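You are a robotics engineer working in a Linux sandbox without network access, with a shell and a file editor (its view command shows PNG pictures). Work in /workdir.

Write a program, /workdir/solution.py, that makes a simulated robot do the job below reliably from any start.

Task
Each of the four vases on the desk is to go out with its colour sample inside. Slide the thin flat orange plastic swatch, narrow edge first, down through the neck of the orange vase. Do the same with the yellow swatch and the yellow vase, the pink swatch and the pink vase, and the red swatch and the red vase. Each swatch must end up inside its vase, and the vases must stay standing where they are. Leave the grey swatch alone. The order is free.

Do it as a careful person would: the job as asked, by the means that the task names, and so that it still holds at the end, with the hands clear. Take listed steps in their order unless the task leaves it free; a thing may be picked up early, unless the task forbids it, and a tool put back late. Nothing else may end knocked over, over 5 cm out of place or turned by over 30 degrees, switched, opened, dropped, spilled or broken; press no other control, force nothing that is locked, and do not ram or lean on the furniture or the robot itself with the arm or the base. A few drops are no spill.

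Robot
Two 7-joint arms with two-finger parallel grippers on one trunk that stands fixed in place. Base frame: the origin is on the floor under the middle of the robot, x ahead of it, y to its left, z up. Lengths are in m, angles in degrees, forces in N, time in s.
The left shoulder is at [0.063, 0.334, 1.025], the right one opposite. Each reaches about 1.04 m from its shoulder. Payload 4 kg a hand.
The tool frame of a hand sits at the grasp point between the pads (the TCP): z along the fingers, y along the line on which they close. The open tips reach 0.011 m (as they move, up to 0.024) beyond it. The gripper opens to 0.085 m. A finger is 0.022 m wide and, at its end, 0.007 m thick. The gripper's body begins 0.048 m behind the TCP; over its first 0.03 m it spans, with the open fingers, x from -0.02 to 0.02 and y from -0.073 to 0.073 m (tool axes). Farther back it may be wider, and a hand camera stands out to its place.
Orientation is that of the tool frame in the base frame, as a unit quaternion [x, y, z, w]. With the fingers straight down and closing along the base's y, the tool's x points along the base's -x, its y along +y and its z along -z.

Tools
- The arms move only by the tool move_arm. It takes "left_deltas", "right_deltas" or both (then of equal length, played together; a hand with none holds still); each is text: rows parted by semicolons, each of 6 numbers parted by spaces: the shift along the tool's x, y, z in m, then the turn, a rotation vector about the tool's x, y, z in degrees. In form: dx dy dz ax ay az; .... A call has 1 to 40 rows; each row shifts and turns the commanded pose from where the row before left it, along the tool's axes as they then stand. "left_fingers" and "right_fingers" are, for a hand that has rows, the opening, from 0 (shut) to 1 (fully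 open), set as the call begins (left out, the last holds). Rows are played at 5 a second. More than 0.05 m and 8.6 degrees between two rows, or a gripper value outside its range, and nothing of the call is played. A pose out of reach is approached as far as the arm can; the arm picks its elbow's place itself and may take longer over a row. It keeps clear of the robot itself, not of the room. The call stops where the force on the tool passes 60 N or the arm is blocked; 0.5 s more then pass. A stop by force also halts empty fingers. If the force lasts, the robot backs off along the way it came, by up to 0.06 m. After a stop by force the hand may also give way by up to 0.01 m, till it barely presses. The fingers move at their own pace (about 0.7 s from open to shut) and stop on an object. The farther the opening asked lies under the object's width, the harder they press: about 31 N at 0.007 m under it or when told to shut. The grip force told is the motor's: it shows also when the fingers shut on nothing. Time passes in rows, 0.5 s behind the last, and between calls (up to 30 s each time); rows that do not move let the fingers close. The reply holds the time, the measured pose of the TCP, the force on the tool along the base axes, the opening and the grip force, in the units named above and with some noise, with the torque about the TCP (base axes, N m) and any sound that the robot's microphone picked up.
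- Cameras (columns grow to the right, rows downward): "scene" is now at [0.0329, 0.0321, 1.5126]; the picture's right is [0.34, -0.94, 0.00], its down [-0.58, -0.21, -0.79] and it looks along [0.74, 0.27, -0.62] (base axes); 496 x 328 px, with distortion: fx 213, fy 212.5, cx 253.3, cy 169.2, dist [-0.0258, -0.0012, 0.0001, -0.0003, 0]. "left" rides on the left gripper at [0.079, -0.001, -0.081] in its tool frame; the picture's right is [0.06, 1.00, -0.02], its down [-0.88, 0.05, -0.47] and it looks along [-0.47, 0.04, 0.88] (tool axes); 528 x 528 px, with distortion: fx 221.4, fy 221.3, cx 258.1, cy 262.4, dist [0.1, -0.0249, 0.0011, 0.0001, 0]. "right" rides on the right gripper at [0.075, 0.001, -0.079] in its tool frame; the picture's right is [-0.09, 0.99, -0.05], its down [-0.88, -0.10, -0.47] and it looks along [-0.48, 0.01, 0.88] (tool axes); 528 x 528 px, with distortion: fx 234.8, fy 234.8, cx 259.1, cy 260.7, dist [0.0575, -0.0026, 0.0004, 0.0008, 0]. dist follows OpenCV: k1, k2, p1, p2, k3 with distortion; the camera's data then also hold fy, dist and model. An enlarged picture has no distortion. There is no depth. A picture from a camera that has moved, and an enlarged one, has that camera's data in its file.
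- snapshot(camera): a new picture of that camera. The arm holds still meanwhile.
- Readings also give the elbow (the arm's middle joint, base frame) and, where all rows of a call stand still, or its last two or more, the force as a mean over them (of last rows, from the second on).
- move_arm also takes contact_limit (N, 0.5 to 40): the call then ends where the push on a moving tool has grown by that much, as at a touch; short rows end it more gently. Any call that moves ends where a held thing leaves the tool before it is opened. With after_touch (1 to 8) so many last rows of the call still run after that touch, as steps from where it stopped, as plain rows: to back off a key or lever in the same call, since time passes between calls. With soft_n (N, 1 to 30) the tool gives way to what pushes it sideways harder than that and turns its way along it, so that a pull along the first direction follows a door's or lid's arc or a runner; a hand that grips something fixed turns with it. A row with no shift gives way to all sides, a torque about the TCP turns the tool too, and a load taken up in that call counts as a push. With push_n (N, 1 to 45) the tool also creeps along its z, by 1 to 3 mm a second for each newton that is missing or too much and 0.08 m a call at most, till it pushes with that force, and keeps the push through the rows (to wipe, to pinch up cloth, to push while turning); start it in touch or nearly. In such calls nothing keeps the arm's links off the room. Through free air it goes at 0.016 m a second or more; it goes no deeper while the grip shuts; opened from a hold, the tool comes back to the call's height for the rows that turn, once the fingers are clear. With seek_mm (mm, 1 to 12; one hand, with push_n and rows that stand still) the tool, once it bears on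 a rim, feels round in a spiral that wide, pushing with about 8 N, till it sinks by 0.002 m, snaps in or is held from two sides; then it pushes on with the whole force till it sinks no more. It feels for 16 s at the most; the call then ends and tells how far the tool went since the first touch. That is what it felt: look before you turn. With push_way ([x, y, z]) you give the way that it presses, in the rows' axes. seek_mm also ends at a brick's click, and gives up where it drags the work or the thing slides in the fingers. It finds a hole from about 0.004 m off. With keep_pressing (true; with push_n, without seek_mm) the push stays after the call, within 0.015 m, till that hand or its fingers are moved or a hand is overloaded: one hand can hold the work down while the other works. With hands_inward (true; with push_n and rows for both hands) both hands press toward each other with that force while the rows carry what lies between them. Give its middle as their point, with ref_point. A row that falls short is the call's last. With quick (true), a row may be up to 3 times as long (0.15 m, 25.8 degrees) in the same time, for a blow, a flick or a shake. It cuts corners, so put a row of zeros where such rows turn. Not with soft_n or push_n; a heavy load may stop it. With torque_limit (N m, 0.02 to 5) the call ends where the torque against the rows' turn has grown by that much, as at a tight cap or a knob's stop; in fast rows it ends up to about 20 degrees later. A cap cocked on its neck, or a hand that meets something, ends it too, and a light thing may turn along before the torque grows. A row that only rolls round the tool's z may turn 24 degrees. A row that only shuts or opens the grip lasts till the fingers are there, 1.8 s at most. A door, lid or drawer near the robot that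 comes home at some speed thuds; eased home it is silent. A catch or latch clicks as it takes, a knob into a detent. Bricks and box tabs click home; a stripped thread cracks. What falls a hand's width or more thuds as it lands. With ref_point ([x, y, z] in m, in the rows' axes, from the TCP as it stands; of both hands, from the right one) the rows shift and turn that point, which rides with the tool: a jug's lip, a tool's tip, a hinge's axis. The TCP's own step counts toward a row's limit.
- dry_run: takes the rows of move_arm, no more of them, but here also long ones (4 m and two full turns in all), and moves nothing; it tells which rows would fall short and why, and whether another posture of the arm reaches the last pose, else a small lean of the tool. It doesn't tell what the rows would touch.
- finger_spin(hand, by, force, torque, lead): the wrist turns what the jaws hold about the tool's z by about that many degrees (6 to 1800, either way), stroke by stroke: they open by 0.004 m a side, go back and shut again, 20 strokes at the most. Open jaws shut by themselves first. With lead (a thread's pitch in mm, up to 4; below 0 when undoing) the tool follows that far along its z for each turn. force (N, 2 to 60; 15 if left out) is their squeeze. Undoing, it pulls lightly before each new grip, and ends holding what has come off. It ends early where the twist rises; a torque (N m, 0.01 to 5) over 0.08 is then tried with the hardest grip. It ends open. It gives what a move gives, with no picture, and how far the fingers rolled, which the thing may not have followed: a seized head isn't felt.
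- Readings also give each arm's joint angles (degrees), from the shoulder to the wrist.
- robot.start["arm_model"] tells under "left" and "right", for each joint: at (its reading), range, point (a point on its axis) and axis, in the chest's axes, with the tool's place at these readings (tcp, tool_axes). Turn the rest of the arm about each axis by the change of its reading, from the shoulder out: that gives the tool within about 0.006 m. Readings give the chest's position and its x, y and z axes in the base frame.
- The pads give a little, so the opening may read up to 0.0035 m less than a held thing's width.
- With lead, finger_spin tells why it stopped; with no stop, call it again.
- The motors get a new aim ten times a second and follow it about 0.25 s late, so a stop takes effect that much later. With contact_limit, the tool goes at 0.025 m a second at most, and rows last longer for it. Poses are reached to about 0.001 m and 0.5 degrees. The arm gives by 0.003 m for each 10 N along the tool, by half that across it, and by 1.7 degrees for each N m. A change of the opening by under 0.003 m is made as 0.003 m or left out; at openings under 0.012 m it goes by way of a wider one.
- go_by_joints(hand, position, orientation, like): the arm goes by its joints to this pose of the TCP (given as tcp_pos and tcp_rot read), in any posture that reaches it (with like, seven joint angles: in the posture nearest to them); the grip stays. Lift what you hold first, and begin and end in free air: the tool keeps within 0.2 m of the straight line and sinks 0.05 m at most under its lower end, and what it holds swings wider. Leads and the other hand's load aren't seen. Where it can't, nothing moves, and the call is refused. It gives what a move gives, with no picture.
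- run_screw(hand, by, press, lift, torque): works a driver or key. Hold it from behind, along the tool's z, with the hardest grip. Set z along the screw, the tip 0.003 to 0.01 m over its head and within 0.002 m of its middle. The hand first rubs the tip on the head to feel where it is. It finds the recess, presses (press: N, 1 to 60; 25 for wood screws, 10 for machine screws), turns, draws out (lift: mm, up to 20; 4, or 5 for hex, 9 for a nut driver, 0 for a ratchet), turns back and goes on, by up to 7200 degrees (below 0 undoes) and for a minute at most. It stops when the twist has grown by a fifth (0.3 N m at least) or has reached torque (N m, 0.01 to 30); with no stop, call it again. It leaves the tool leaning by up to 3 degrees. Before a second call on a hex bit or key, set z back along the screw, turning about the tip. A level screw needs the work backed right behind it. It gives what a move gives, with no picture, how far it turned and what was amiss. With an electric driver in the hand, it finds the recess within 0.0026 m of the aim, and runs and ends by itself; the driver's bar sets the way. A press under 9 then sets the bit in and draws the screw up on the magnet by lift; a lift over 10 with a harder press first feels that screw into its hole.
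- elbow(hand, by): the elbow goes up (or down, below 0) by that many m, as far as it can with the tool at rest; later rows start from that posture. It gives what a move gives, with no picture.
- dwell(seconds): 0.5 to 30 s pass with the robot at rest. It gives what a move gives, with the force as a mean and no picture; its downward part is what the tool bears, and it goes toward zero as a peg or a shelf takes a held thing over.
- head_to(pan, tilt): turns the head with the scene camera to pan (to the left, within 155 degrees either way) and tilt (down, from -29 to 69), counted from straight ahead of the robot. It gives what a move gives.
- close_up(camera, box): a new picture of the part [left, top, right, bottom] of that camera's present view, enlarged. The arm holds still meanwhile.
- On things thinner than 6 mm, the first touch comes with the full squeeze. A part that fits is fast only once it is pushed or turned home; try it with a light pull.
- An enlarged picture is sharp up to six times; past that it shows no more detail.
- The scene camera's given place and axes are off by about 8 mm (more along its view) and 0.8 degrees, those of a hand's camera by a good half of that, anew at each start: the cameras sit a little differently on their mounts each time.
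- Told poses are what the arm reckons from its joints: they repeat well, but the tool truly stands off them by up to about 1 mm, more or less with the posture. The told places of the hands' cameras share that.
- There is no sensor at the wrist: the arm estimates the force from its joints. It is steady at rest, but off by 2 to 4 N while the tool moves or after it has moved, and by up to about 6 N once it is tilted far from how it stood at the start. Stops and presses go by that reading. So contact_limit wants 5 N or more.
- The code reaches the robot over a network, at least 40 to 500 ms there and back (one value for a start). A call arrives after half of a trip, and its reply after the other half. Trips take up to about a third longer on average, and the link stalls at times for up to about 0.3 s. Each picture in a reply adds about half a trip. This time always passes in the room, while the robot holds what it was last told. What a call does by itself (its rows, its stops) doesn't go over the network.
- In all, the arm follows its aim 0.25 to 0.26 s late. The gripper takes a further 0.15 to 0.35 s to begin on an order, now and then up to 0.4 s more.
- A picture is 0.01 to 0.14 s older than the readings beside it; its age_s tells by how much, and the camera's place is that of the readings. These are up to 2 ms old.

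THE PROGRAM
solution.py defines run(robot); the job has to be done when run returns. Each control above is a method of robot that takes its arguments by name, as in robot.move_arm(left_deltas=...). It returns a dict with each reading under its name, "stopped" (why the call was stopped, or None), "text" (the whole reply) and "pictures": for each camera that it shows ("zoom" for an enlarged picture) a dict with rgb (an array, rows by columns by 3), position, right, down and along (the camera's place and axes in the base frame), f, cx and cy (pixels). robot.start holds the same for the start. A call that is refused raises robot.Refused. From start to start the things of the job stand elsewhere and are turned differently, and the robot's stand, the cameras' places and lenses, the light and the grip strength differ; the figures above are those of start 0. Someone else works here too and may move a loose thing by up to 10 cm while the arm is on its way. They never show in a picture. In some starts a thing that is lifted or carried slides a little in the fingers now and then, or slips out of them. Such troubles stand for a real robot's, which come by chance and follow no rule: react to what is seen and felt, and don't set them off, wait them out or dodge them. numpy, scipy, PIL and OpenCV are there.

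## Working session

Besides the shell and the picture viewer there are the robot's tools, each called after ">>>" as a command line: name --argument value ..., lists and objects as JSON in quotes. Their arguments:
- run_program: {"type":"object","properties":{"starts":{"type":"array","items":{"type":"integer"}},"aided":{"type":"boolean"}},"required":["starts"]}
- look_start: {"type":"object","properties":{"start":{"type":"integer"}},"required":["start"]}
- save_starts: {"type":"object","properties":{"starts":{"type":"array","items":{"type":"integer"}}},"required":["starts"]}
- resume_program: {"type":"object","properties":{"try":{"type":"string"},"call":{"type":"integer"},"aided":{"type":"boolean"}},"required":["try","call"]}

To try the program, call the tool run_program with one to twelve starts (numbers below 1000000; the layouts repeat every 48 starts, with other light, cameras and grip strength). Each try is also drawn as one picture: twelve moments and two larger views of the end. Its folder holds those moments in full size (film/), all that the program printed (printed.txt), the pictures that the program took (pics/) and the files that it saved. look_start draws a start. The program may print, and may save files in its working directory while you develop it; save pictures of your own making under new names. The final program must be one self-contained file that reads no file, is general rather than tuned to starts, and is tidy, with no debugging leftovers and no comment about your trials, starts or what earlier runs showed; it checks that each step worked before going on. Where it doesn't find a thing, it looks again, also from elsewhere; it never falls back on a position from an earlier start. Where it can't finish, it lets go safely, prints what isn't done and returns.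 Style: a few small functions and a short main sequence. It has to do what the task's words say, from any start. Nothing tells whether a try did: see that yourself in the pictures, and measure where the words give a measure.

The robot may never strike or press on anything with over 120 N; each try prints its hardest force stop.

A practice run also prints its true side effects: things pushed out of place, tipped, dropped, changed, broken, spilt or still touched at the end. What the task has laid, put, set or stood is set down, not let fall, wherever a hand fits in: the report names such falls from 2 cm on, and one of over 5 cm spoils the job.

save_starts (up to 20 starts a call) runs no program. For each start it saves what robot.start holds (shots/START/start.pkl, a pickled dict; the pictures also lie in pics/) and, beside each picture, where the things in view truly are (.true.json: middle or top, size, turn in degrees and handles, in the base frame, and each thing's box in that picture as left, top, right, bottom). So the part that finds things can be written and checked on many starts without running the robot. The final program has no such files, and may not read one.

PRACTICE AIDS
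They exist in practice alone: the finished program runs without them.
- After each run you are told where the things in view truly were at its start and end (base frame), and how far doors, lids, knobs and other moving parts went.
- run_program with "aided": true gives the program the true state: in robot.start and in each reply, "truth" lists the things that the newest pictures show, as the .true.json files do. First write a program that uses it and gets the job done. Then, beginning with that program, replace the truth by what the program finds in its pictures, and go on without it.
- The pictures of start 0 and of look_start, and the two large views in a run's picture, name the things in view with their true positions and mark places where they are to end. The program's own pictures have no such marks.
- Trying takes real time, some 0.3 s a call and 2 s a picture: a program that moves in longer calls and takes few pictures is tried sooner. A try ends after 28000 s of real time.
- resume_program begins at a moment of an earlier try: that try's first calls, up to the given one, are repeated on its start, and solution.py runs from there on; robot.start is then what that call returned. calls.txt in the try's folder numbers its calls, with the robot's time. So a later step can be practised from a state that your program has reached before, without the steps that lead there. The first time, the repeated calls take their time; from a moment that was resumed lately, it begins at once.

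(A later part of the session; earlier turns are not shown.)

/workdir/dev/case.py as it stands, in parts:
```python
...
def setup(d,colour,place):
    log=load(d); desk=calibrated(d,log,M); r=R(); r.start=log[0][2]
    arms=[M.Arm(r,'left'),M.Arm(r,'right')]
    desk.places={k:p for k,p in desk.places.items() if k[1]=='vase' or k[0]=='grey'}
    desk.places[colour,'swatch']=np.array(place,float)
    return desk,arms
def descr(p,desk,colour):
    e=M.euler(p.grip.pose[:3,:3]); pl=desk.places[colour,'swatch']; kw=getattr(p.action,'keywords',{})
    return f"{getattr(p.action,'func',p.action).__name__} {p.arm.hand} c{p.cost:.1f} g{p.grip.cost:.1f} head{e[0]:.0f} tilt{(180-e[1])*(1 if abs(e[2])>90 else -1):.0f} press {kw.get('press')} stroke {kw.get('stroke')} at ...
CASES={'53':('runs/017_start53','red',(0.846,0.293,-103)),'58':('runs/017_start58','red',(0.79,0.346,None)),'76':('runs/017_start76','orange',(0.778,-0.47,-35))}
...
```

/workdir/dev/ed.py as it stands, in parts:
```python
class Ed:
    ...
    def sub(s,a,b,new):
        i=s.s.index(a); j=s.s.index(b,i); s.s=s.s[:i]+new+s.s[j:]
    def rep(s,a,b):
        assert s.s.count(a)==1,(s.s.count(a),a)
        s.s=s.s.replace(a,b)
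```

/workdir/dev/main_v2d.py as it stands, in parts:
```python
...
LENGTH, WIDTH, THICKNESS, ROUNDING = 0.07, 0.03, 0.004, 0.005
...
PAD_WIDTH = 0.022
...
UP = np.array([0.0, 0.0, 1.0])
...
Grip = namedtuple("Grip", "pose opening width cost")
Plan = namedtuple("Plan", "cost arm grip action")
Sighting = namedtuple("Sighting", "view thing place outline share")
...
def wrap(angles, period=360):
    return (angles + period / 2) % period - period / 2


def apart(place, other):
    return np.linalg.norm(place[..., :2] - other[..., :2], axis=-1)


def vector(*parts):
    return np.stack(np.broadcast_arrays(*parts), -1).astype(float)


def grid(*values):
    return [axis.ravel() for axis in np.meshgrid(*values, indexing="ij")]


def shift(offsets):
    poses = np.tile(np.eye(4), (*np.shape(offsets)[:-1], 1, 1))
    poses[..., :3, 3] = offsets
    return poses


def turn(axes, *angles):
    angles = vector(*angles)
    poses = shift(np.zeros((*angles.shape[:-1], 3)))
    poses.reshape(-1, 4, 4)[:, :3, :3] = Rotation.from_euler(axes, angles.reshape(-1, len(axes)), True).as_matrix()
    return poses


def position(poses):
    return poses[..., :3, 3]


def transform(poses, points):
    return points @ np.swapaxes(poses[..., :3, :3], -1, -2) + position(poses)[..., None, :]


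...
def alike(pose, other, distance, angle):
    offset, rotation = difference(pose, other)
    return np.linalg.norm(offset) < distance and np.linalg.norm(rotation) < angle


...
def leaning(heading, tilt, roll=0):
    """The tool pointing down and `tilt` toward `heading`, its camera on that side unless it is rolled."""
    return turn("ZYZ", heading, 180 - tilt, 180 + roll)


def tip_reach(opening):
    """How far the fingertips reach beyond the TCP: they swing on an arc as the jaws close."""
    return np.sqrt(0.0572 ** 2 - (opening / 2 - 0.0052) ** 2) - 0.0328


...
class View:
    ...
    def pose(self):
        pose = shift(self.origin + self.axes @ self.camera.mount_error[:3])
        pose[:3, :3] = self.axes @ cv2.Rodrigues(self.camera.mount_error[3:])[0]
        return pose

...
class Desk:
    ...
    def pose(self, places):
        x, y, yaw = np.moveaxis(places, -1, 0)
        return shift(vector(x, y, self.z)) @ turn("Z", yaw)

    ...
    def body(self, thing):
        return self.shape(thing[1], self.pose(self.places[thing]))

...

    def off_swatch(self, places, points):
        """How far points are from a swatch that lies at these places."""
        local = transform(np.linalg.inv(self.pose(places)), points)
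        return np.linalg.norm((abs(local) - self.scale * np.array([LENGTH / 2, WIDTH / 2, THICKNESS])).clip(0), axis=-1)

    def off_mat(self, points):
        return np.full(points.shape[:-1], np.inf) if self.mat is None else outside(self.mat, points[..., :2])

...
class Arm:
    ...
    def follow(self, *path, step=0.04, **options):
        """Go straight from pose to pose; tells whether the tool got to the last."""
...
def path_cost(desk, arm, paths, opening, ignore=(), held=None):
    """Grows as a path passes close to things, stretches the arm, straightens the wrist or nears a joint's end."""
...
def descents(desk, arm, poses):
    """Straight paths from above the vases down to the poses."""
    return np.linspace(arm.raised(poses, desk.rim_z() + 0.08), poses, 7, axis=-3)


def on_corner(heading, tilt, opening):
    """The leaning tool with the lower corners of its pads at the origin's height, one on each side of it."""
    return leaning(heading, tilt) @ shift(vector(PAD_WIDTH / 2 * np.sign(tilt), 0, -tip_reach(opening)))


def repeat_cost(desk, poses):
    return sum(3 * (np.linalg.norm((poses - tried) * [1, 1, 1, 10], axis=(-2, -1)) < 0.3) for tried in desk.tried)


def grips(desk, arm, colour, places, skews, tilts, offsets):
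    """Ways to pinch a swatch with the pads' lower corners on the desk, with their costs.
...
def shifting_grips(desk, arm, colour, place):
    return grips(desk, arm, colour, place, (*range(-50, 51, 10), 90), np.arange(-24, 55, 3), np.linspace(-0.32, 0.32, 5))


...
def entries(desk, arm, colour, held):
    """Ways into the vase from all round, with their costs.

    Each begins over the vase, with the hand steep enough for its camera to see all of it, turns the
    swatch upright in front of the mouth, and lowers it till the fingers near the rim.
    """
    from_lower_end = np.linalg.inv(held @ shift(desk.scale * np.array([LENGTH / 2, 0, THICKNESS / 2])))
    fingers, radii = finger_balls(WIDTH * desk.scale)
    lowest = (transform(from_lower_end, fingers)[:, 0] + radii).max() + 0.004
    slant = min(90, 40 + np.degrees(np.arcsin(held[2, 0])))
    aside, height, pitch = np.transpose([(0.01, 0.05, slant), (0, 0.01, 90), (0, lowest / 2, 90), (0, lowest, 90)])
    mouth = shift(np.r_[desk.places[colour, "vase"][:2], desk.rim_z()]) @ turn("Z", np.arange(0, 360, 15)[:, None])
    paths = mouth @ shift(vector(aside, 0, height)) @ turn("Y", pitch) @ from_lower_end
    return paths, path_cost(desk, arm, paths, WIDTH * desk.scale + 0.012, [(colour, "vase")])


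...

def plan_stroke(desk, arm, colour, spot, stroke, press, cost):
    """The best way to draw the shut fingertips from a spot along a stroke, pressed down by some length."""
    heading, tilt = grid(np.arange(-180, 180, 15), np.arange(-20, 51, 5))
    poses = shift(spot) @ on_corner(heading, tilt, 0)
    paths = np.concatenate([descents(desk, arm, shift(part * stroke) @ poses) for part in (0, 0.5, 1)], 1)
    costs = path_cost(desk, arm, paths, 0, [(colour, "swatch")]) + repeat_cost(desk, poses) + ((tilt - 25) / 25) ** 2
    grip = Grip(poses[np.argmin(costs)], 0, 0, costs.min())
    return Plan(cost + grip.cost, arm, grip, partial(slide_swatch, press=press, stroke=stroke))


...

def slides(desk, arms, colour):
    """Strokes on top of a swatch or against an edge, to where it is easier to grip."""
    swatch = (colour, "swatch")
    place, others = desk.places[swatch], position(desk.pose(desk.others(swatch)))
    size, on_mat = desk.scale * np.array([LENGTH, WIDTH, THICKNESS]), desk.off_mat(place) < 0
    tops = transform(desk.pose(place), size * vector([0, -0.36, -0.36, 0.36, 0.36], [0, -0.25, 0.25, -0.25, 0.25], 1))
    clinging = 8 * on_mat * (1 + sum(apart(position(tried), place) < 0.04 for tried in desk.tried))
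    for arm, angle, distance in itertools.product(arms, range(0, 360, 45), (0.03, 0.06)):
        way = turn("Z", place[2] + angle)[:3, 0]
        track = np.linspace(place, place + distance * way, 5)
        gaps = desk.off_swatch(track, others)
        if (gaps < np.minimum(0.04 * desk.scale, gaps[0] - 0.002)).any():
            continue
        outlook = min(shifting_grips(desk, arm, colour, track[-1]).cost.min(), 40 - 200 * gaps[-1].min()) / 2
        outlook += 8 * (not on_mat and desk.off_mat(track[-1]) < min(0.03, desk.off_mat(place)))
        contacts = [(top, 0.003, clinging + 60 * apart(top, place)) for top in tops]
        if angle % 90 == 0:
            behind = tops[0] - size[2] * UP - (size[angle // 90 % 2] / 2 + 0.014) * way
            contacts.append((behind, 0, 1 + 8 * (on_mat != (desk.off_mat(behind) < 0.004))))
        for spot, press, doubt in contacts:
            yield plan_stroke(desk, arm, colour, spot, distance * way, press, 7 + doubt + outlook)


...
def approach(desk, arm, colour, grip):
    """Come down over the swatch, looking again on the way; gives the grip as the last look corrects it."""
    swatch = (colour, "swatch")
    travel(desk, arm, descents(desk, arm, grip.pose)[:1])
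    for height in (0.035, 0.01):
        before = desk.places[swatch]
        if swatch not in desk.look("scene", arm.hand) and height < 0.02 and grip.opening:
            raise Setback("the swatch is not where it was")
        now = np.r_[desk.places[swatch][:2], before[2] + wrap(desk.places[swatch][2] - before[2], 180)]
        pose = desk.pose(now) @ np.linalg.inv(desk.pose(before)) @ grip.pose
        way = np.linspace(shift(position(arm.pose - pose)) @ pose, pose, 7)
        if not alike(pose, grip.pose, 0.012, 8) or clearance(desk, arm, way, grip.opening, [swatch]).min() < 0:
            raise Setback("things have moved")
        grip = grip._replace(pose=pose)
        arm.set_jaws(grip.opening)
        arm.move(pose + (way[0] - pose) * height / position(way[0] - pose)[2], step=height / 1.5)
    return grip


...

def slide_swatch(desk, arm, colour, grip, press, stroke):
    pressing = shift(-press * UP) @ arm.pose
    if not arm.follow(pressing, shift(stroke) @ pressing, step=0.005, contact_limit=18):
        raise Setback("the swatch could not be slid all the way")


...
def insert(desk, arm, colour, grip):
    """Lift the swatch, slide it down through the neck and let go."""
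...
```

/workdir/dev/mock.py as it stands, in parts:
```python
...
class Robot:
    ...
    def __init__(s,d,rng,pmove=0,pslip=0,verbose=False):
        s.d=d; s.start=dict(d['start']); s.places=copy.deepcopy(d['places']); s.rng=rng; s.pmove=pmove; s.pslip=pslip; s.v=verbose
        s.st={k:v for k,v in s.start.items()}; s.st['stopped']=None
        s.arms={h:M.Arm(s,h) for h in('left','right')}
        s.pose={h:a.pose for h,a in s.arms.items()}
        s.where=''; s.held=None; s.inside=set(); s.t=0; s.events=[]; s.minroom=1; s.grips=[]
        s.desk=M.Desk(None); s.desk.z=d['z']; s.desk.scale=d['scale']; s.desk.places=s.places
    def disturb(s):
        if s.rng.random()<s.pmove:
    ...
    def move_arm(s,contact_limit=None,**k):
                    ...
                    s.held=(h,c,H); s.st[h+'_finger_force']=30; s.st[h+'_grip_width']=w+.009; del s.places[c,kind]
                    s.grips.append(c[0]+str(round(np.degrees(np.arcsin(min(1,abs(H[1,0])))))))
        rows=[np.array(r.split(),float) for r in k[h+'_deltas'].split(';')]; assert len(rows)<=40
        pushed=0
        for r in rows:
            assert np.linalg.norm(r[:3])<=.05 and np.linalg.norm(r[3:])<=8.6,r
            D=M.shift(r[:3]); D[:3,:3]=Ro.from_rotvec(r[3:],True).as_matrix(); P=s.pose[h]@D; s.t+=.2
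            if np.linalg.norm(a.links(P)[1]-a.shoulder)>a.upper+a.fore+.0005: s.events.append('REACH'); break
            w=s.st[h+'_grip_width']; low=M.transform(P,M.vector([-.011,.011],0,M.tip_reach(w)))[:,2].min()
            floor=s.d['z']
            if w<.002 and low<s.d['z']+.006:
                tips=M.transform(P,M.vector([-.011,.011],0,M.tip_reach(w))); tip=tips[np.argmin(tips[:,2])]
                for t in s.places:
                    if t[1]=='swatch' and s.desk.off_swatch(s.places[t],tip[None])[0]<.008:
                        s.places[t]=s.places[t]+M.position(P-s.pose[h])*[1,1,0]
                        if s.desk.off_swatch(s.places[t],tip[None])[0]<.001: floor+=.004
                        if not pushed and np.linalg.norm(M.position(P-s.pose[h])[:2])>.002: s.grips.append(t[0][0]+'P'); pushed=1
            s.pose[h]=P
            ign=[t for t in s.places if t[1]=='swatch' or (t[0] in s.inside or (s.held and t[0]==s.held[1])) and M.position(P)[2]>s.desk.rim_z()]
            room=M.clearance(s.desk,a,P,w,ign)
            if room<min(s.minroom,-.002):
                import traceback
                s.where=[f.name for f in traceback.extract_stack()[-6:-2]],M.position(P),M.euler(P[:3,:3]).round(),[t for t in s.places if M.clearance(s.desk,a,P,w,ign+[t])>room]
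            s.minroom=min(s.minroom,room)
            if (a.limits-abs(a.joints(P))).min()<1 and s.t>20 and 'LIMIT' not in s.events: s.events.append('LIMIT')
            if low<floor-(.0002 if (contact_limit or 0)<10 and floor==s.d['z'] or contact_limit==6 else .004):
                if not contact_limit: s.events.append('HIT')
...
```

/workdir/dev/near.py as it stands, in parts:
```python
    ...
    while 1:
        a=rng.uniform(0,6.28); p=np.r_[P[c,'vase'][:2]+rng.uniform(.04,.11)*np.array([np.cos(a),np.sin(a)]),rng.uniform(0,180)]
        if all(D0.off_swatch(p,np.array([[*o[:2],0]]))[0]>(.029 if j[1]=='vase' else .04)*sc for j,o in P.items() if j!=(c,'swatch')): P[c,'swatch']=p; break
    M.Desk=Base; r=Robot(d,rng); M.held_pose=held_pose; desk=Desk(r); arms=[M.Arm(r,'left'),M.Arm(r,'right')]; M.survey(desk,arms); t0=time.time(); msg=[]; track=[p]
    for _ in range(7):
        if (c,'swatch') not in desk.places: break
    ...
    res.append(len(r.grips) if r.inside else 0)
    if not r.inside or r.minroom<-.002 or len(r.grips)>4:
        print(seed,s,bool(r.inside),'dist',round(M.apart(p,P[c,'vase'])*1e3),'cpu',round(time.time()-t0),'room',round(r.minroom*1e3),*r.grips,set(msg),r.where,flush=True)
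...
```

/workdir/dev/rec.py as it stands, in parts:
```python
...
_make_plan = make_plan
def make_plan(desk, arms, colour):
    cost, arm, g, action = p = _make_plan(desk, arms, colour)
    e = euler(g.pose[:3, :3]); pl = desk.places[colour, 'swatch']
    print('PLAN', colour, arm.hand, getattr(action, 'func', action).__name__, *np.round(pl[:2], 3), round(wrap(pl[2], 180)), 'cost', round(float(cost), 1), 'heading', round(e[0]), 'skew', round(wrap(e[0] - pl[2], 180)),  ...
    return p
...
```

```bash
cd /workdir && export OMP_NUM_THREADS=1 && cat dev/ed.py && PYTHONPATH=dev python - <<'E'
from ed import Ed
with Ed() as e:
    e.rep('''def on_corner(heading, tilt, opening):
    """The leaning tool with the lower corners of its pads at the origin's height, one on each side of it."""
    return leaning(heading, tilt) @ shift(vector(PAD_WIDTH / 2 * np.sign(tilt), 0, -tip_reach(opening)))
''','''def on_tips(heading, tilt, opening, roll=0):
    """The leaning tool with the middle of its fingertips' lowest edge at the origin."""
    tool = leaning(heading, tilt, roll)
    x, y = np.moveaxis(np.sign(tool[..., 2, :2].round(6)), -1, 0)
    return tool @ shift(vector(x * PAD_WIDTH / 2, y * (opening / 2 + TIP_THICKNESS), -tip_reach(opening)))
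''')
    e.rep("PAD_WIDTH = 0.022\n","PAD_WIDTH, TIP_THICKNESS = 0.022, 0.007\n")
    e.rep("spot @ on_corner(0, tilt, width)","spot @ on_tips(0, tilt, width)")
    e.rep('''    heading, tilt = grid(np.arange(-180, 180, 15), np.arange(-20, 51, 5))
    poses = shift(spot) @ on_corner(heading, tilt, 0)
''','''    heading, tilt, roll = grid(np.arange(-120, 121, 15), np.arange(5, 51, 5), (0, 180) if press > 0 else range(0, 360, 45))
    poses = shift(spot) @ on_tips(heading, tilt, 0, roll)
''')
E
python dev/case.py 53 58 76 | grep -v '^mat'| cut -c1-150
```

```text
class Ed:
    def __init__(s,p='dev/main.py'): s.p=p; s.s=open(p).read()
    def __enter__(s): return s
    def __exit__(s,t,*a):
        if t is None: open(s.p,'w').write(s.s)
    def sub(s,a,b,new):
        i=s.s.index(a); j=s.s.index(b,i); s.s=s.s[:i]+new+s.s[j:]
    def rep(s,a,b):
        assert s.s.count(a)==1,(s.s.count(a),a)
        s.s=s.s.replace(a,b)
53 (0.846, 0.293, -103) z 0.7105346964703739 scale 0.9757926742585614 {('pink', 'vase'): array([0.749, 0.091]), ('red', 'vase'): array([0.775, 0.285])
insertions 0 0.0 s
shifts 0 0.2 s
slides 112 3.6 s
    slide_swatch left c28.5 g5.8 head-60 tilt-35 press 0 stroke [-0.007 -0.029 -0.   ] at [-0.054 -0.006  0.024]
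58 [0.792, 0.348, -67.0] z 0.6920949096507086 scale 0.874519682989933 {('pink', 'vase'): array([0.676, 0.145]), ('yellow', 'vase'): array([ 0.616, -0.
insertions 0 0.0 s
shifts 0 0.2 s
slides 112 4.9 s
    slide_swatch left c28.4 g12.5 head-75 tilt30 press 0.003 stroke [-0.012  0.028  0.   ] at [-0.025  0.007  0.03 ]
    slide_swatch left c29.0 g20.1 head-75 tilt25 press 0.003 stroke [-0.023  0.055  0.   ] at [-0.022  0.007  0.03 ]
    slide_swatch left c41.0 g9.4 head-75 tilt-30 press 0 stroke [ 0.012 -0.028 -0.   ] at [-0.051  0.001  0.024]
    slide_swatch left c54.2 g25.3 head-75 tilt-35 press 0.003 stroke [ 0.028 -0.011 -0.   ] at [-0.027 -0.006  0.03 ]
76 (0.778, -0.47, -35) z 0.8236320379316135 scale 1.0079708467262471 {('yellow', 'vase'): array([ 0.656, -0.147]), ('red', 'vase'): array([0.76, 0.31]
insertions 0 0.0 s
shifts 2 0.3 s
slides 112 4.0 s
    slide_swatch right c9.8 g0.7 head60 tilt40 press 0.003 stroke [-0.034 -0.049  0.   ] at [ 0.026 -0.015  0.03 ]
    slide_swatch right c9.8 g1.3 head60 tilt50 press 0 stroke [-0.034 -0.049  0.   ] at [0.001 0.015 0.021]
    slide_swatch right c10.3 g1.2 head60 tilt50 press 0.003 stroke [-0.034 -0.049  0.   ] at [ 0.026 -0.004  0.028]
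    slide_swatch right c10.5 g1.8 head45 tilt50 press 0.003 stroke [ 0.01  -0.059  0.   ] at [ 0.023 -0.019  0.028]
    slide_swatch right c10.6 g1.8 head45 tilt50 press 0.003 stroke [ 0.049 -0.034 -0.   ] at [ 0.023 -0.019  0.028]
```

```bash
cd /workdir && export OMP_NUM_THREADS=1 && PYTHONPATH=dev python - <<'E'
from ed import Ed
with Ed() as e:
    e.rep("clinging = 8 * on_mat * (1 + sum(apart(position(tried), place) < 0.04 for tried in desk.tried))",
          "clinging = 8 * ((desk.off_mat(tops) < 0).any() + sum(apart(position(tried), place) < 0.05 for tried in desk.tried))")
with Ed('dev/mock.py') as e:
    e.sub("            w=s.st[h+'_grip_width']; low=","            s.pose[h]=P\n            ign=",'''            w=s.st[h+'_grip_width']; tips=M.transform(P,M.vector(*M.grid([-.011,0,.011],np.array([-.007,0,.007])*(w<.002)),M.tip_reach(w))); low=tips[:,2].min()
            floor=s.d['z']
            if w<.002 and low<s.d['z']+.006:
                tip=tips[tips[:,2]<low+.0005].mean(0); mv=M.position(P-s.pose[h])*[1,1,0]
                for t in s.places:
                    if t[1]!='swatch' or s.desk.off_swatch(s.places[t],tip[None])[0]>.02: continue
                    flat=np.r_[tip[:2],floor]; on=s.desk.off_swatch(s.places[t],flat[None])[0]<.0001
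                    if contact_limit!=18: s.ontop=on; floor+=.004*on; continue
                    if s.ontop:
                        floor+=.004*on
                        if s.sticky and s.desk.off_mat(np.vstack(s.desk.body(t))).min()>0: s.places[t]=s.places[t]+mv
                    else:
                        for f in np.linspace(-.9,0,10):
                            q=flat+f*mv
                            if s.desk.off_swatch(s.places[t],q[None])[0]<.005:
                                x,y=q[:2]-s.places[t][:2]; c2=(.02*s.d['scale'])**2; vx,vy=mv[:2]/10; n=c2+x*x+y*y
                                ux,uy=((c2+x*x)*vx+x*y*vy)/n,(x*y*vx+(c2+y*y)*vy)/n
                                s.places[t]=s.places[t]+[ux,uy,np.degrees((x*uy-y*ux)/c2)]
                    if min(s.desk.off_swatch(s.places[t],np.array([[*o[:2],floor]]))[0] for j,o in s.places.items() if j[1]=='vase')<.022*s.d['scale'] and 'JAM' not in s.grips: s.grips.append('JAM')
                    if not pushed and np.linalg.norm(mv)>.002: s.grips.append(t[0][0]+'ET'[int(s.ontop)]); pushed=1
''')
    e.rep("s.desk.places=s.places\n","s.desk.places=s.places; s.desk.mat=d['mat']; s.sticky=rng.random()<.7; s.ontop=False\n")
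with Ed('dev/near.py') as e:
    e.rep("a=rng.uniform(0,6.28); p=np.r_[P[c,'vase'][:2]+rng.uniform(.04,.11)","a=rng.normal(0,1); p=np.r_[P[c,'vase'][:2]+rng.uniform(.04,.11)")
    e.rep("range(7)","range(10)")
    e.rep("len(r.grips)>4","len(r.grips)>6")
E
(timeout 570 python dev/near.py "range(0,40)" /tmp/m.png > /tmp/a.txt &  timeout 570 python dev/near.py "range(40,80)" /tmp/m2.png > /tmp/b.txt; wait); cut -c1-200 /tmp/a.txt /tmp/b.txt
```

```text
22 1 True dist 109 cpu 98 room 13 oT oE oT oE oT oE o0 o0 set() 
25 22 False dist 55 cpu 12 room 4 rE {"the swatch can't be reached where it lies"} 
29 4 False dist 76 cpu 21 room 0 rT rE rE {"the swatch can't be reached where it lies"} 
[ 2  7 16  5  5  4  0  0  1]
41 3 False dist 59 cpu 39 room 2 {'things have moved'} 
44 3 False dist 68 cpu 61 room 0 pT pT pT pT pT pT pT pT pT pT set() 
52 5 True dist 76 cpu 44 room 1 pT pE pE pE pE pE pE p0 p0 set() 
64 22 True dist 46 cpu 19 room -2 pT pT p0 set() (['<module>', 'handle', 'slide_swatch'], array([0.682, 0.354, 0.767]), array([-15., 130.,   0.]), [])
70 28 True dist 63 cpu 49 room 0 oT oE oE oT oT oE o0 set() 
```

```bash
cd /workdir && export OMP_NUM_THREADS=1 && timeout 570 python dev/near.py "[22,25,29,41,44,52,70]" /tmp/m.png | cut -c1-100
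```

```text
22 1 True dist 109 cpu 100 room 13 oT oE oT oE oT oE o0 o0 set() 
25 22 False dist 55 cpu 14 room 4 rE {"the swatch can't be reached where it lies"} 
29 4 False dist 76 cpu 21 room 0 rT rE rE {"the swatch can't be reached where it lies"} 
41 3 False dist 59 cpu 38 room 2 {'things have moved'} 
44 3 False dist 68 cpu 58 room 0 pT pT pT pT pT pT pT pT pT pT set() 
52 5 True dist 76 cpu 45 room 1 pT pE pE pE pE pE pE p0 p0 set() 
70 28 True dist 63 cpu 62 room 0 oT oE oE oT oT oE o0 set() 
[4 0 0 0 0 0 0 1 1 1]
```

View /tmp/m.png

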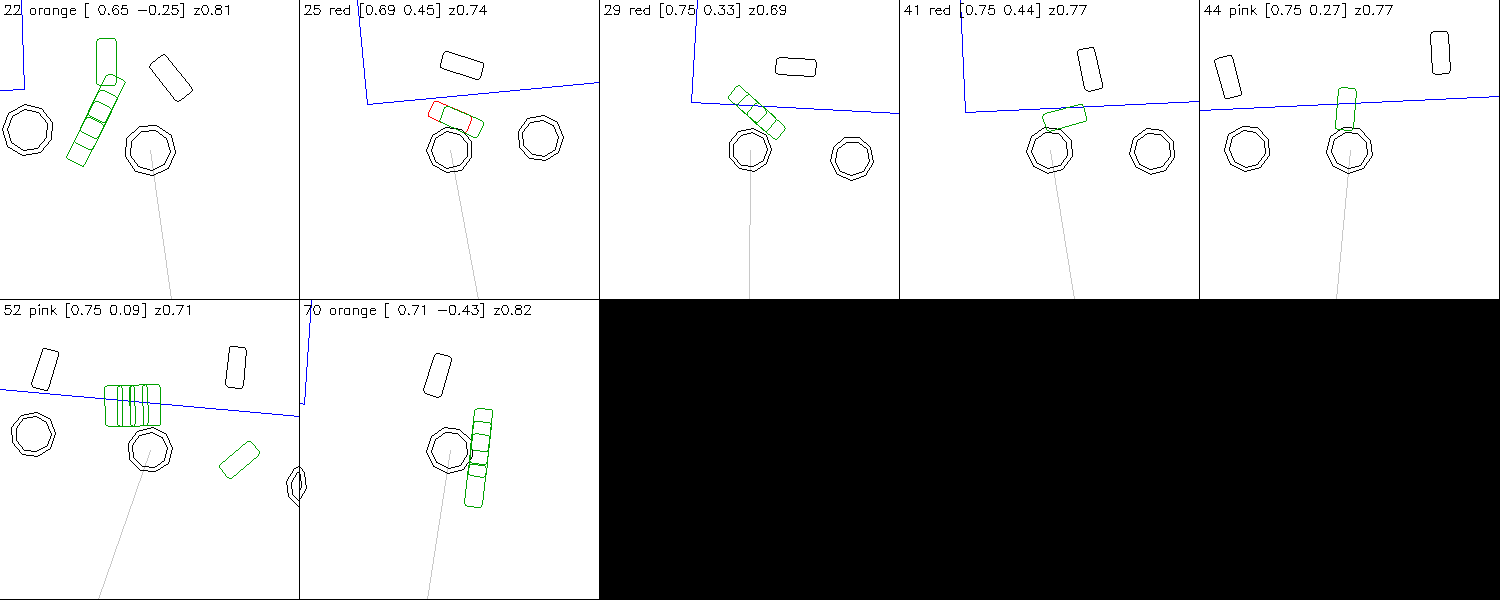

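```bash
cd /workdir && export OMP_NUM_THREADS=1 && PYTHONPATH=dev python - <<'E'
from ed import Ed
with Ed() as e:
    e.sub("def slides(","def make_plan(",'''def drags(desk, place):
    """Strokes on top of a swatch. It may cling to the desk more than to the fingers, on the mat above all."""
    tops = transform(desk.pose(place), desk.swatch_size() * vector([0, -0.36, -0.36, 0.36, 0.36], [0, -0.25, 0.25, -0.25, 0.25], 1))
    clinging = 8 * ((desk.off_mat(tops) < 0).any() + sum(apart(position(tried), place) < 0.05 for tried in desk.tried))
    for angle, distance, top in itertools.product(range(0, 360, 45), (0.03, 0.06), tops):
        way = distance * turn("Z", place[2] + angle)[:3, 0]
        yield Stroke(top, way, 0.003, clinging + 60 * apart(top, place)), place + way


def pushes(desk, place):
    """Strokes against an edge of a swatch; off the edge's middle they also turn it."""
    edges = [(0, 0), (180, 0), *itertools.product((90, 270), (0, -0.33, 0.33))]
    for (angle, aside), distance in itertools.product(edges, (0.025, 0.04, 0.06)):
        length, width, _ = desk.swatch_size()
        behind = (width if angle % 180 else length) / 2 + 0.014
        start, end = transform(desk.pose(place) @ turn("Z", angle), vector((-behind, distance - behind), aside * length, 0))
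        uneven = (desk.off_mat(place) < 0) != (desk.off_mat(start) < 0.004)
        motion = (end - start) * (1 - 1.8 * abs(aside)) - 3500 * aside * distance * UP
        yield Stroke(start, end - start, 0, 1 + 8 * uneven), place + motion * (1 - 0.007 / distance)


def slides(desk, arms, colour):
    """Strokes that take a swatch to where it is easier to grip."""
    swatch = (colour, "swatch")
    place, others = desk.places[swatch], position(desk.pose(desk.others(swatch)))
    for (stroke, goal), arm in itertools.product([*drags(desk, place), *pushes(desk, place)], arms):
        gaps = desk.off_swatch(np.linspace(place, goal, 5), others)
        if (gaps < np.minimum(0.04 * desk.scale, gaps[0] - 0.002)).any():
            continue
        plan = plan_stroke(desk, arm, colour, stroke)
        if np.isfinite(plan.cost):
            outlook = min(shifting_grips(desk, arm, colour, goal).cost.min(), 40 - 200 * gaps[-1].min()) / 2
            blocked = 0 < desk.off_mat(place) and desk.off_mat(goal) < min(0.03, desk.off_mat(place))
            yield plan._replace(cost=7 + plan.cost + outlook + 8 * blocked)


''')
    e.sub("def plan_stroke(","def drags(",'''def plan_stroke(desk, arm, colour, stroke):
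    """The best way to hold the shut fingers for a stroke; one that presses down needs the pads' edges."""
    heading, tilt, roll = grid(np.arange(-120, 121, 15), np.arange(5, 51, 5), range(0, 360, 180 if stroke.press > 0 else 45))
    poses = shift(stroke.start) @ on_tips(heading, tilt, 0, roll)
    paths = np.concatenate([descents(desk, arm, shift(part * stroke.way) @ poses) for part in (0, 0.5, 1)], 1)
    costs = (path_cost(desk, arm, paths, 0, [(colour, "swatch")]) + repeat_cost(desk, poses)
             + ((tilt - 25) / 25) ** 2 + abs(wrap(roll)) / 90)
    grip = Grip(poses[np.argmin(costs)], 0, 0, costs.min())
    return Plan(stroke.doubt + grip.cost, arm, grip, partial(slide_swatch, stroke=stroke))


def nudges(desk, arms, colour):
    """Strokes just over the desk and across a swatch that stands or leans, to lay it flat."""
    pose = desk.pose(desk.places[colour, "swatch"])
    for arm, angle, aside in itertools.product(arms, (50, 90, 130, 230, 270, 310), (-0.02, 0, 0.02)):
        start, end = transform(pose @ turn("Z", angle), vector((-0.04, 0.01), aside, 0))
        yield plan_stroke(desk, arm, colour, Stroke(start, end - start, -0.012, 100 * abs(aside) + abs(angle % 180 - 90) / 20))


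''')
    e.rep('''def slide_swatch(desk, arm, colour, grip, press, stroke):
    pressing = shift(-press * UP) @ arm.pose
    if not arm.follow(pressing, shift(stroke) @ pressing''','''def slide_swatch(desk, arm, colour, grip, stroke):
    pressing = shift(-stroke.press * UP) @ arm.pose
    if not arm.follow(pressing, shift(stroke.way) @ pressing''')
    e.rep('Plan = namedtuple','Stroke = namedtuple("Stroke", "start way press doubt")\nPlan = namedtuple')
    e.rep("    def off_swatch(self","    def swatch_size(self):\n        return self.scale * np.array([LENGTH, WIDTH, THICKNESS])\n\n    def off_swatch(self")
    e.rep("self.scale * np.array([LENGTH / 2, WIDTH / 2, THICKNESS])","self.swatch_size() * [0.5, 0.5, 1]")
    e.rep("shift(desk.scale * np.array([LENGTH / 2, 0, THICKNESS / 2]))","shift(desk.swatch_size() * [0.5, 0, 0.5])")
    e.rep("grip.opening, [swatch]).min() < 0:","grip.opening, [swatch]).min() < -0.002:")
with Ed('dev/case.py') as e:
    e.rep("press {kw.get('press')} stroke {kw.get('stroke')}","roll{M.wrap(e[2]-180):.0f} {kw['stroke'][1:3] if 'stroke' in kw else ''}")
with Ed('dev/rec.py') as e:
    e.rep("getattr(action, 'func', action).__name__,","getattr(action, 'func', action).__name__ if 'stroke' not in getattr(action, 'keywords', {}) else ['push', 'drag', 'nudge'][int(np.sign(action.keywords['stroke'].press))],")
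    e.rep("(1 if abs(e[2]) > 90 else -1))","(1 if abs(e[2]) > 90 else -1), 'roll', round(wrap(e[2] - 180)))")
E
(timeout 570 python dev/near.py "[22,25,29,41]" /tmp/m.png > /tmp/a.txt &  timeout 570 python dev/near.py "[44,52,70]" /tmp/m2.png > /tmp/b.txt; wait); cut -c1-200 /tmp/a.txt /tmp/b.txt; python dev/case.py 53 58 76 | grep -v '^mat'| cut -c1-150
```

```text
25 22 False dist 55 cpu 17 room 8 rE {"the swatch can't be reached where it lies"} 
29 4 False dist 76 cpu 72 room 3 rE rE rE rE rE rE rE {"the swatch can't be reached where it lies"} 
41 3 False dist 59 cpu 16 room 9 rE {"the swatch can't be reached where it lies"} 
[3 0 0 0 1]
44 3 False dist 68 cpu 75 room 2 pT pE pE pE JAM pE pE {"the swatch can't be reached where it lies"} 
70 28 False dist 63 cpu 150 room 6 oT oE oT oE oE oE oE oE oE oE set() 
[2 0 0 0 0 1]
53 (0.846, 0.293, -103) z 0.7105346964703739 scale 0.9757926742585614 {('pink', 'vase'): array([0.749, 0.091]), ('red', 'vase'): array([0.775, 0.285])
insertions 0 0.0 s
shifts 0 0.2 s
slides 7 6.4 s
    slide_swatch left c29.5 g6.8 head-60 tilt-35 roll-90 (array([-0.006, -0.024,  0.   ]), 0) at [-0.054 -0.006  0.024]
    slide_swatch left c30.2 g7.2 head-45 tilt-50 roll-90 (array([-0.024,  0.006,  0.   ]), 0) at [-0.03   0.017  0.021]
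    slide_swatch left c30.8 g7.1 head-45 tilt-50 roll-90 (array([-0.039,  0.009,  0.   ]), 0) at [-0.03   0.017  0.021]
    slide_swatch left c41.8 g10.7 head-60 tilt-40 roll-90 (array([ 0.024, -0.006,  0.   ]), 0) at [-0.03  -0.036  0.023]
    slide_swatch left c41.9 g10.8 head-60 tilt-40 roll-90 (array([ 0.039, -0.009,  0.   ]), 0) at [-0.03  -0.036  0.023]
58 [0.792, 0.348, -67.0] z 0.6920949096507086 scale 0.874519682989933 {('pink', 'vase'): array([0.676, 0.145]), ('yellow', 'vase'): array([ 0.616, -0.
insertions 0 0.0 s
shifts 0 0.2 s
slides 7 7.3 s
    slide_swatch left c36.4 g12.5 head-75 tilt30 roll0 (array([-0.012,  0.028,  0.   ]), 0.003) at [-0.025  0.007  0.03 ]
    slide_swatch left c37.0 g20.1 head-75 tilt25 roll0 (array([-0.023,  0.055,  0.   ]), 0.003) at [-0.022  0.007  0.03 ]
    slide_swatch left c40.0 g8.4 head-75 tilt-30 roll-90 (array([ 0.01 , -0.023,  0.   ]), 0) at [-0.051  0.001  0.024]
    slide_swatch left c45.1 g13.5 head-75 tilt-30 roll-90 (array([ 0.016, -0.037,  0.   ]), 0) at [-0.051  0.001  0.024]
    slide_swatch left c52.5 g20.1 head60 tilt50 roll90 (array([-0.023, -0.01 ,  0.   ]), 0) at [0.029 0.016 0.021]
76 (0.778, -0.47, -35) z 0.8236320379316135 scale 1.0079708467262471 {('yellow', 'vase'): array([ 0.656, -0.147]), ('red', 'vase'): array([0.76, 0.31]
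insertions 0 0.0 s
shifts 2 0.4 s
slides 53 12.8 s
    slide_swatch right c9.8 g0.7 head60 tilt40 roll0 (array([-0.034, -0.049,  0.   ]), 0.003) at [ 0.026 -0.015  0.03 ]
    slide_swatch right c10.3 g1.2 head60 tilt50 roll0 (array([-0.034, -0.049,  0.   ]), 0.003) at [ 0.026 -0.004  0.028]
    slide_swatch right c10.5 g1.8 head45 tilt50 roll0 (array([ 0.01 , -0.059,  0.   ]), 0.003) at [ 0.023 -0.019  0.028]
    slide_swatch right c10.6 g1.8 head45 tilt50 roll0 (array([ 0.049, -0.034, -0.   ]), 0.003) at [ 0.023 -0.019  0.028]
    slide_swatch right c10.6 g1.8 head45 tilt50 roll0 (array([0.059, 0.01 , 0.   ]), 0.003) at [ 0.023 -0.019  0.028]
```

```bash
cd /workdir && export OMP_NUM_THREADS=1 && python - <<'E'
import cv2,numpy as np
a,b=cv2.imread('/tmp/m.png'),cv2.imread('/tmp/m2.png')
cv2.imwrite('/tmp/m.png',np.hstack([a[:,:900],b[:,:600]]))
E
```

```text
(no output)
```

View /tmp/m.png

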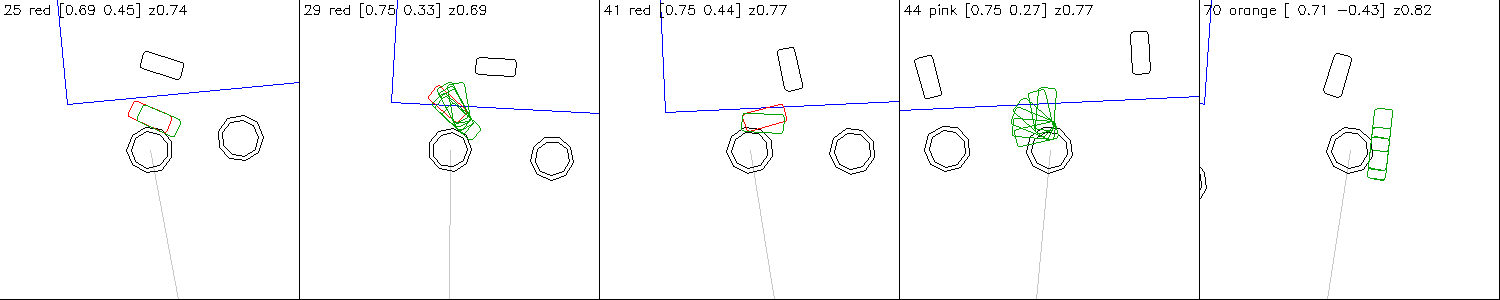

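```bash
cd /workdir && export OMP_NUM_THREADS=1 && PYTHONPATH=dev python - <<'E'
from ed import Ed
with Ed() as e:
    e.sub("def slides(","def make_plan(",'''def next_slides(desk, arms, colour, slide):
    """The slide, continued by each stroke that an arm can make and that drives the swatch into nothing."""
    others = position(desk.pose(desk.others((colour, "swatch"))))
    for stroke, goal in [*pushes(desk, slide.place), *(() if slide.first else drags(desk, slide.place))]:
        gaps = desk.off_swatch(np.linspace(slide.place, goal, 5), others)
        if (gaps > np.minimum(0.035 * desk.scale, gaps[0] - 0.002)).all():
            plan = min((plan_stroke(desk, arm, colour, stroke) for arm in arms), key=lambda plan: plan.cost)
            blocked = 0 < desk.off_mat(slide.place) and desk.off_mat(goal) < min(0.03, desk.off_mat(slide.place))
            if np.isfinite(plan.cost):
                yield Slide(slide.cost + 3 + plan.cost + 8 * blocked, goal, gaps[-1].min(), slide.first or plan)


def slides(desk, arms, colour):
    """The first strokes of slides that take a swatch to where it can be gripped, or else to where it has more room."""
    frontier, visited, best = [Slide(4, desk.places[colour, "swatch"], 0, None)], [], np.inf
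    while frontier and len(visited) < 20:
        slide = frontier.pop()
        if slide.cost + 5 < best and not any(alike(desk.pose(slide.place), pose, 0.012, 15) for pose in visited):
            visited.append(desk.pose(slide.place))
            for longer in next_slides(desk, arms, colour, slide):
                outlook = min(200 - 1000 * longer.room, *(shifting_grips(desk, arm, colour, longer.place).cost.min() for arm in arms))
                best = min(best, longer.cost + outlook / 2)
                frontier.append(longer)
                yield longer.first._replace(cost=longer.cost + outlook / 2)
            frontier.sort(key=lambda slide: 500 * slide.room - slide.cost)


''')
    e.rep('Plan = namedtuple','Slide = namedtuple("Slide", "cost place room first")\nPlan = namedtuple')
E
(timeout 570 python dev/near.py "[22,25,29,41]" /tmp/m.png > /tmp/a.txt &  timeout 570 python dev/near.py "[44,52,70]" /tmp/m2.png > /tmp/b.txt; wait); cut -c1-200 /tmp/a.txt /tmp/b.txt; python dev/case.py 53 58 76 | grep -v '^mat'| cut -c1-150
```

```text
44 3 False dist 68 cpu 525 room 0 pT pT pT pT pT pT pE pE JAM pE pE set() 
Still running in the background as job /tmp/bash_jobs.1000/1fb8f19f3c26 (pid 7314).
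```

```bash
cd /workdir && export OMP_NUM_THREADS=1 && kill -- -$(cat /tmp/bash_jobs.1000/1fb8f19f3c26/pid); python - <<'E' 2>&1 | cut -c1-130 | head -40
import sys; sys.path.insert(0,'dev')
from case import *
import cProfile,pstats
desk,arms=setup(*CASES['53'])
pr=cProfile.Profile(); pr.enable()
P=sorted(M.slides(desk,arms,'red'),key=lambda p:p.cost); pr.disable()
for p in P[:3]: print(descr(p,desk,'red'))
pstats.Stats(pr).strip_dirs().sort_stats('cumtime').print_stats(18)
E
```

```text
slide_swatch left c52.0 g10.8 head-60 tilt-40 roll-90 (array([ 0.039, -0.009,  0.   ]), 0) at [-0.03  -0.036  0.023]
slide_swatch left c55.3 g16.3 head-45 tilt-50 roll-90 (array([ 0.058, -0.013,  0.   ]), 0) at [-0.03  -0.041  0.021]
slide_swatch left c56.7 g10.8 head-60 tilt-40 roll-90 (array([ 0.039, -0.009,  0.   ]), 0) at [-0.03  -0.036  0.023]
         2217595 function calls (2195608 primitive calls) in 65.270 seconds

   Ordered by: cumulative time
   List reduced from 220 to 18 due to restriction <18>

   ncalls  tottime  percall  cumtime  percall filename:lineno(function)
  21980/1    0.034    0.000   65.272   65.272 {built-in method builtins.sorted}
      116    0.003    0.000   65.272    0.563 main.py:778(slides)
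      135    0.016    0.000   60.226    0.446 main.py:766(next_slides)
      809    0.005    0.000   59.819    0.074 {built-in method builtins.min}
     1254    0.100    0.000   59.814    0.048 main.py:772(<genexpr>)
      836    0.653    0.001   59.713    0.071 main.py:726(plan_stroke)
     1066    1.081    0.001   59.186    0.056 main.py:593(path_cost)
     1066    8.017    0.008   36.249    0.034 main.py:564(clearance)
    49855   17.141    0.000   17.141    0.000 {method 'reduce' of 'numpy.ufunc' objects}
    24582    4.100    0.000   15.740    0.001 _linalg.py:2623(norm)
     4344    5.573    0.001   15.072    0.003 main.py:75(apart)
     1066    2.309    0.002   11.470    0.011 main.py:497(joints)
     1626    1.378    0.001    6.836    0.004 main.py:312(off_swatch)
     5936    4.176    0.001    6.653    0.001 main.py:488(links)
      345    0.002    0.000    4.980    0.014 main.py:786(<genexpr>)
      230    0.004    0.000    4.977    0.022 main.py:652(shifting_grips)
      230    0.114    0.000    4.965    0.022 main.py:621(grips)
     1066    2.633    0.002    3.765    0.004 _function_base_impl.py:1729(unwrap)
```

```bash
cd /workdir && export OMP_NUM_THREADS=1 && PYTHONPATH=dev python - <<'E'
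from ed import Ed
with Ed() as e:
    e.rep("    return np.linalg.norm(place[..., :2] - other[..., :2], axis=-1)","    return np.sqrt((place[..., 0] - other[..., 0]) ** 2 + (place[..., 1] - other[..., 1]) ** 2)")
    e.sub("    poses = shift(stroke.start) @ on_tips","    return Plan(stroke.doubt",'''    tracks = shift(stroke.start + np.outer((0, 0.5, 1), stroke.way)) @ on_tips(heading, tilt, 0, roll)[:, None]
    costs = path_cost(desk, arm, tracks[:, 2:], 0, [(colour, "swatch")]) / 2 + ((tilt - 25) / 25) ** 2 + abs(wrap(roll)) / 90
    best = np.argsort(costs)[:60]
    paths = descents(desk, arm, tracks[best]).reshape(len(best), -1, 4, 4)
    costs = costs[best] + path_cost(desk, arm, paths, 0, [(colour, "swatch")]) / 2 + repeat_cost(desk, tracks[best, 0])
    grip = Grip(tracks[best[np.argmin(costs)], 0], 0, 0, costs.min())
''')
    e.rep("clinging = 8 * ((desk.off_mat(tops) < 0).any() + sum(apart(position(tried), place) < 0.05 for tried in desk.tried))",
          "clinging = 12 * ((desk.off_mat(tops) < 0).any() + sum(apart(position(tried), place) < 0.05 for tried in desk.tried)) ** 2")
E
(timeout 500 python dev/near.py "[22,25,29,41]" /tmp/m.png > /tmp/a.txt &  timeout 500 python dev/near.py "[44,52,70]" /tmp/m2.png > /tmp/b.txt; wait); cut -c1-200 /tmp/a.txt /tmp/b.txt; python dev/case.py 53 58 76 | grep -v '^mat'| cut -c1-150
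```

```text
25 22 False dist 55 cpu 34 room 0 rT rT rT rE rE rE {"the swatch can't be reached where it lies"} 
29 4 True dist 76 cpu 30 room 6 rE rE rE rE pE r0 r0 set() 
41 3 False dist 59 cpu 12 room 1 rT rT rT rE {"the swatch can't be reached where it lies"} 
[2 0 0 0 1 0 0 1]
44 3 False dist 68 cpu 113 room 0 pT pT pE pE pE pE pE pE pE pE set() 
70 28 False dist 63 cpu 55 room 6 oT oE oT oE oE oE oE oE oE oE set() 
[2 0 0 0 0 1]
53 (0.846, 0.293, -103) z 0.7105346964703739 scale 0.9757926742585614 {('pink', 'vase'): array([0.749, 0.091]), ('red', 'vase'): array([0.775, 0.285])
insertions 0 0.0 s
shifts 0 0.1 s
slides 124 11.3 s
    slide_swatch left c46.7 g7.0 head-60 tilt-40 roll-90 (array([ 0.039, -0.009,  0.   ]), 0) at [-0.03  -0.036  0.023]
    slide_swatch left c50.6 g11.6 head-45 tilt-50 roll-90 (array([ 0.058, -0.013,  0.   ]), 0) at [-0.03  -0.041  0.021]
    slide_swatch left c51.2 g7.0 head-60 tilt-40 roll-90 (array([ 0.039, -0.009,  0.   ]), 0) at [-0.03  -0.036  0.023]
    slide_swatch left c52.0 g11.6 head-45 tilt-50 roll-90 (array([ 0.058, -0.013,  0.   ]), 0) at [-0.03  -0.041  0.021]
    slide_swatch left c53.3 g11.6 head-45 tilt-50 roll-90 (array([ 0.058, -0.013,  0.   ]), 0) at [-0.03  -0.041  0.021]
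58 [0.792, 0.348, -67.0] z 0.6920949096507086 scale 0.874519682989933 {('pink', 'vase'): array([0.676, 0.145]), ('yellow', 'vase'): array([ 0.616, -0.
insertions 0 0.0 s
shifts 0 0.2 s
slides 41 5.8 s
    slide_swatch left c38.3 g10.4 head-75 tilt25 roll0 (array([-0.012,  0.028,  0.   ]), 0.003) at [-0.022  0.007  0.03 ]
    slide_swatch left c47.4 g13.5 head-75 tilt-30 roll-90 (array([ 0.016, -0.037,  0.   ]), 0) at [-0.051  0.001  0.024]
    slide_swatch left c48.9 g13.5 head-75 tilt-30 roll-90 (array([ 0.016, -0.037,  0.   ]), 0) at [-0.051  0.001  0.024]
    slide_swatch left c49.1 g13.5 head-75 tilt-30 roll-90 (array([ 0.016, -0.037,  0.   ]), 0) at [-0.051  0.001  0.024]
    slide_swatch left c52.2 g8.4 head-75 tilt-30 roll-90 (array([ 0.01 , -0.023,  0.   ]), 0) at [-0.051  0.001  0.024]
76 (0.778, -0.47, -35) z 0.8236320379316135 scale 1.0079708467262471 {('yellow', 'vase'): array([ 0.656, -0.147]), ('red', 'vase'): array([0.76, 0.31]
insertions 0 0.0 s
shifts 2 0.2 s
slides 53 3.4 s
    slide_swatch right c9.6 g0.5 head60 tilt40 roll0 (array([-0.034, -0.049,  0.   ]), 0.003) at [ 0.026 -0.015  0.03 ]
    slide_swatch right c9.9 g2.4 head60 tilt50 roll0 (array([-0.034, -0.049,  0.   ]), 0.003) at [ 0.001 -0.011  0.028]
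    slide_swatch right c10.1 g1.0 head60 tilt45 roll0 (array([-0.034, -0.049,  0.   ]), 0.003) at [ 0.026 -0.002  0.029]
    slide_swatch right c10.1 g1.4 head45 tilt50 roll0 (array([ 0.01 , -0.059,  0.   ]), 0.003) at [ 0.023 -0.019  0.028]
    slide_swatch right c10.2 g1.4 head45 tilt50 roll0 (array([ 0.049, -0.034, -0.   ]), 0.003) at [ 0.023 -0.019  0.028]
```

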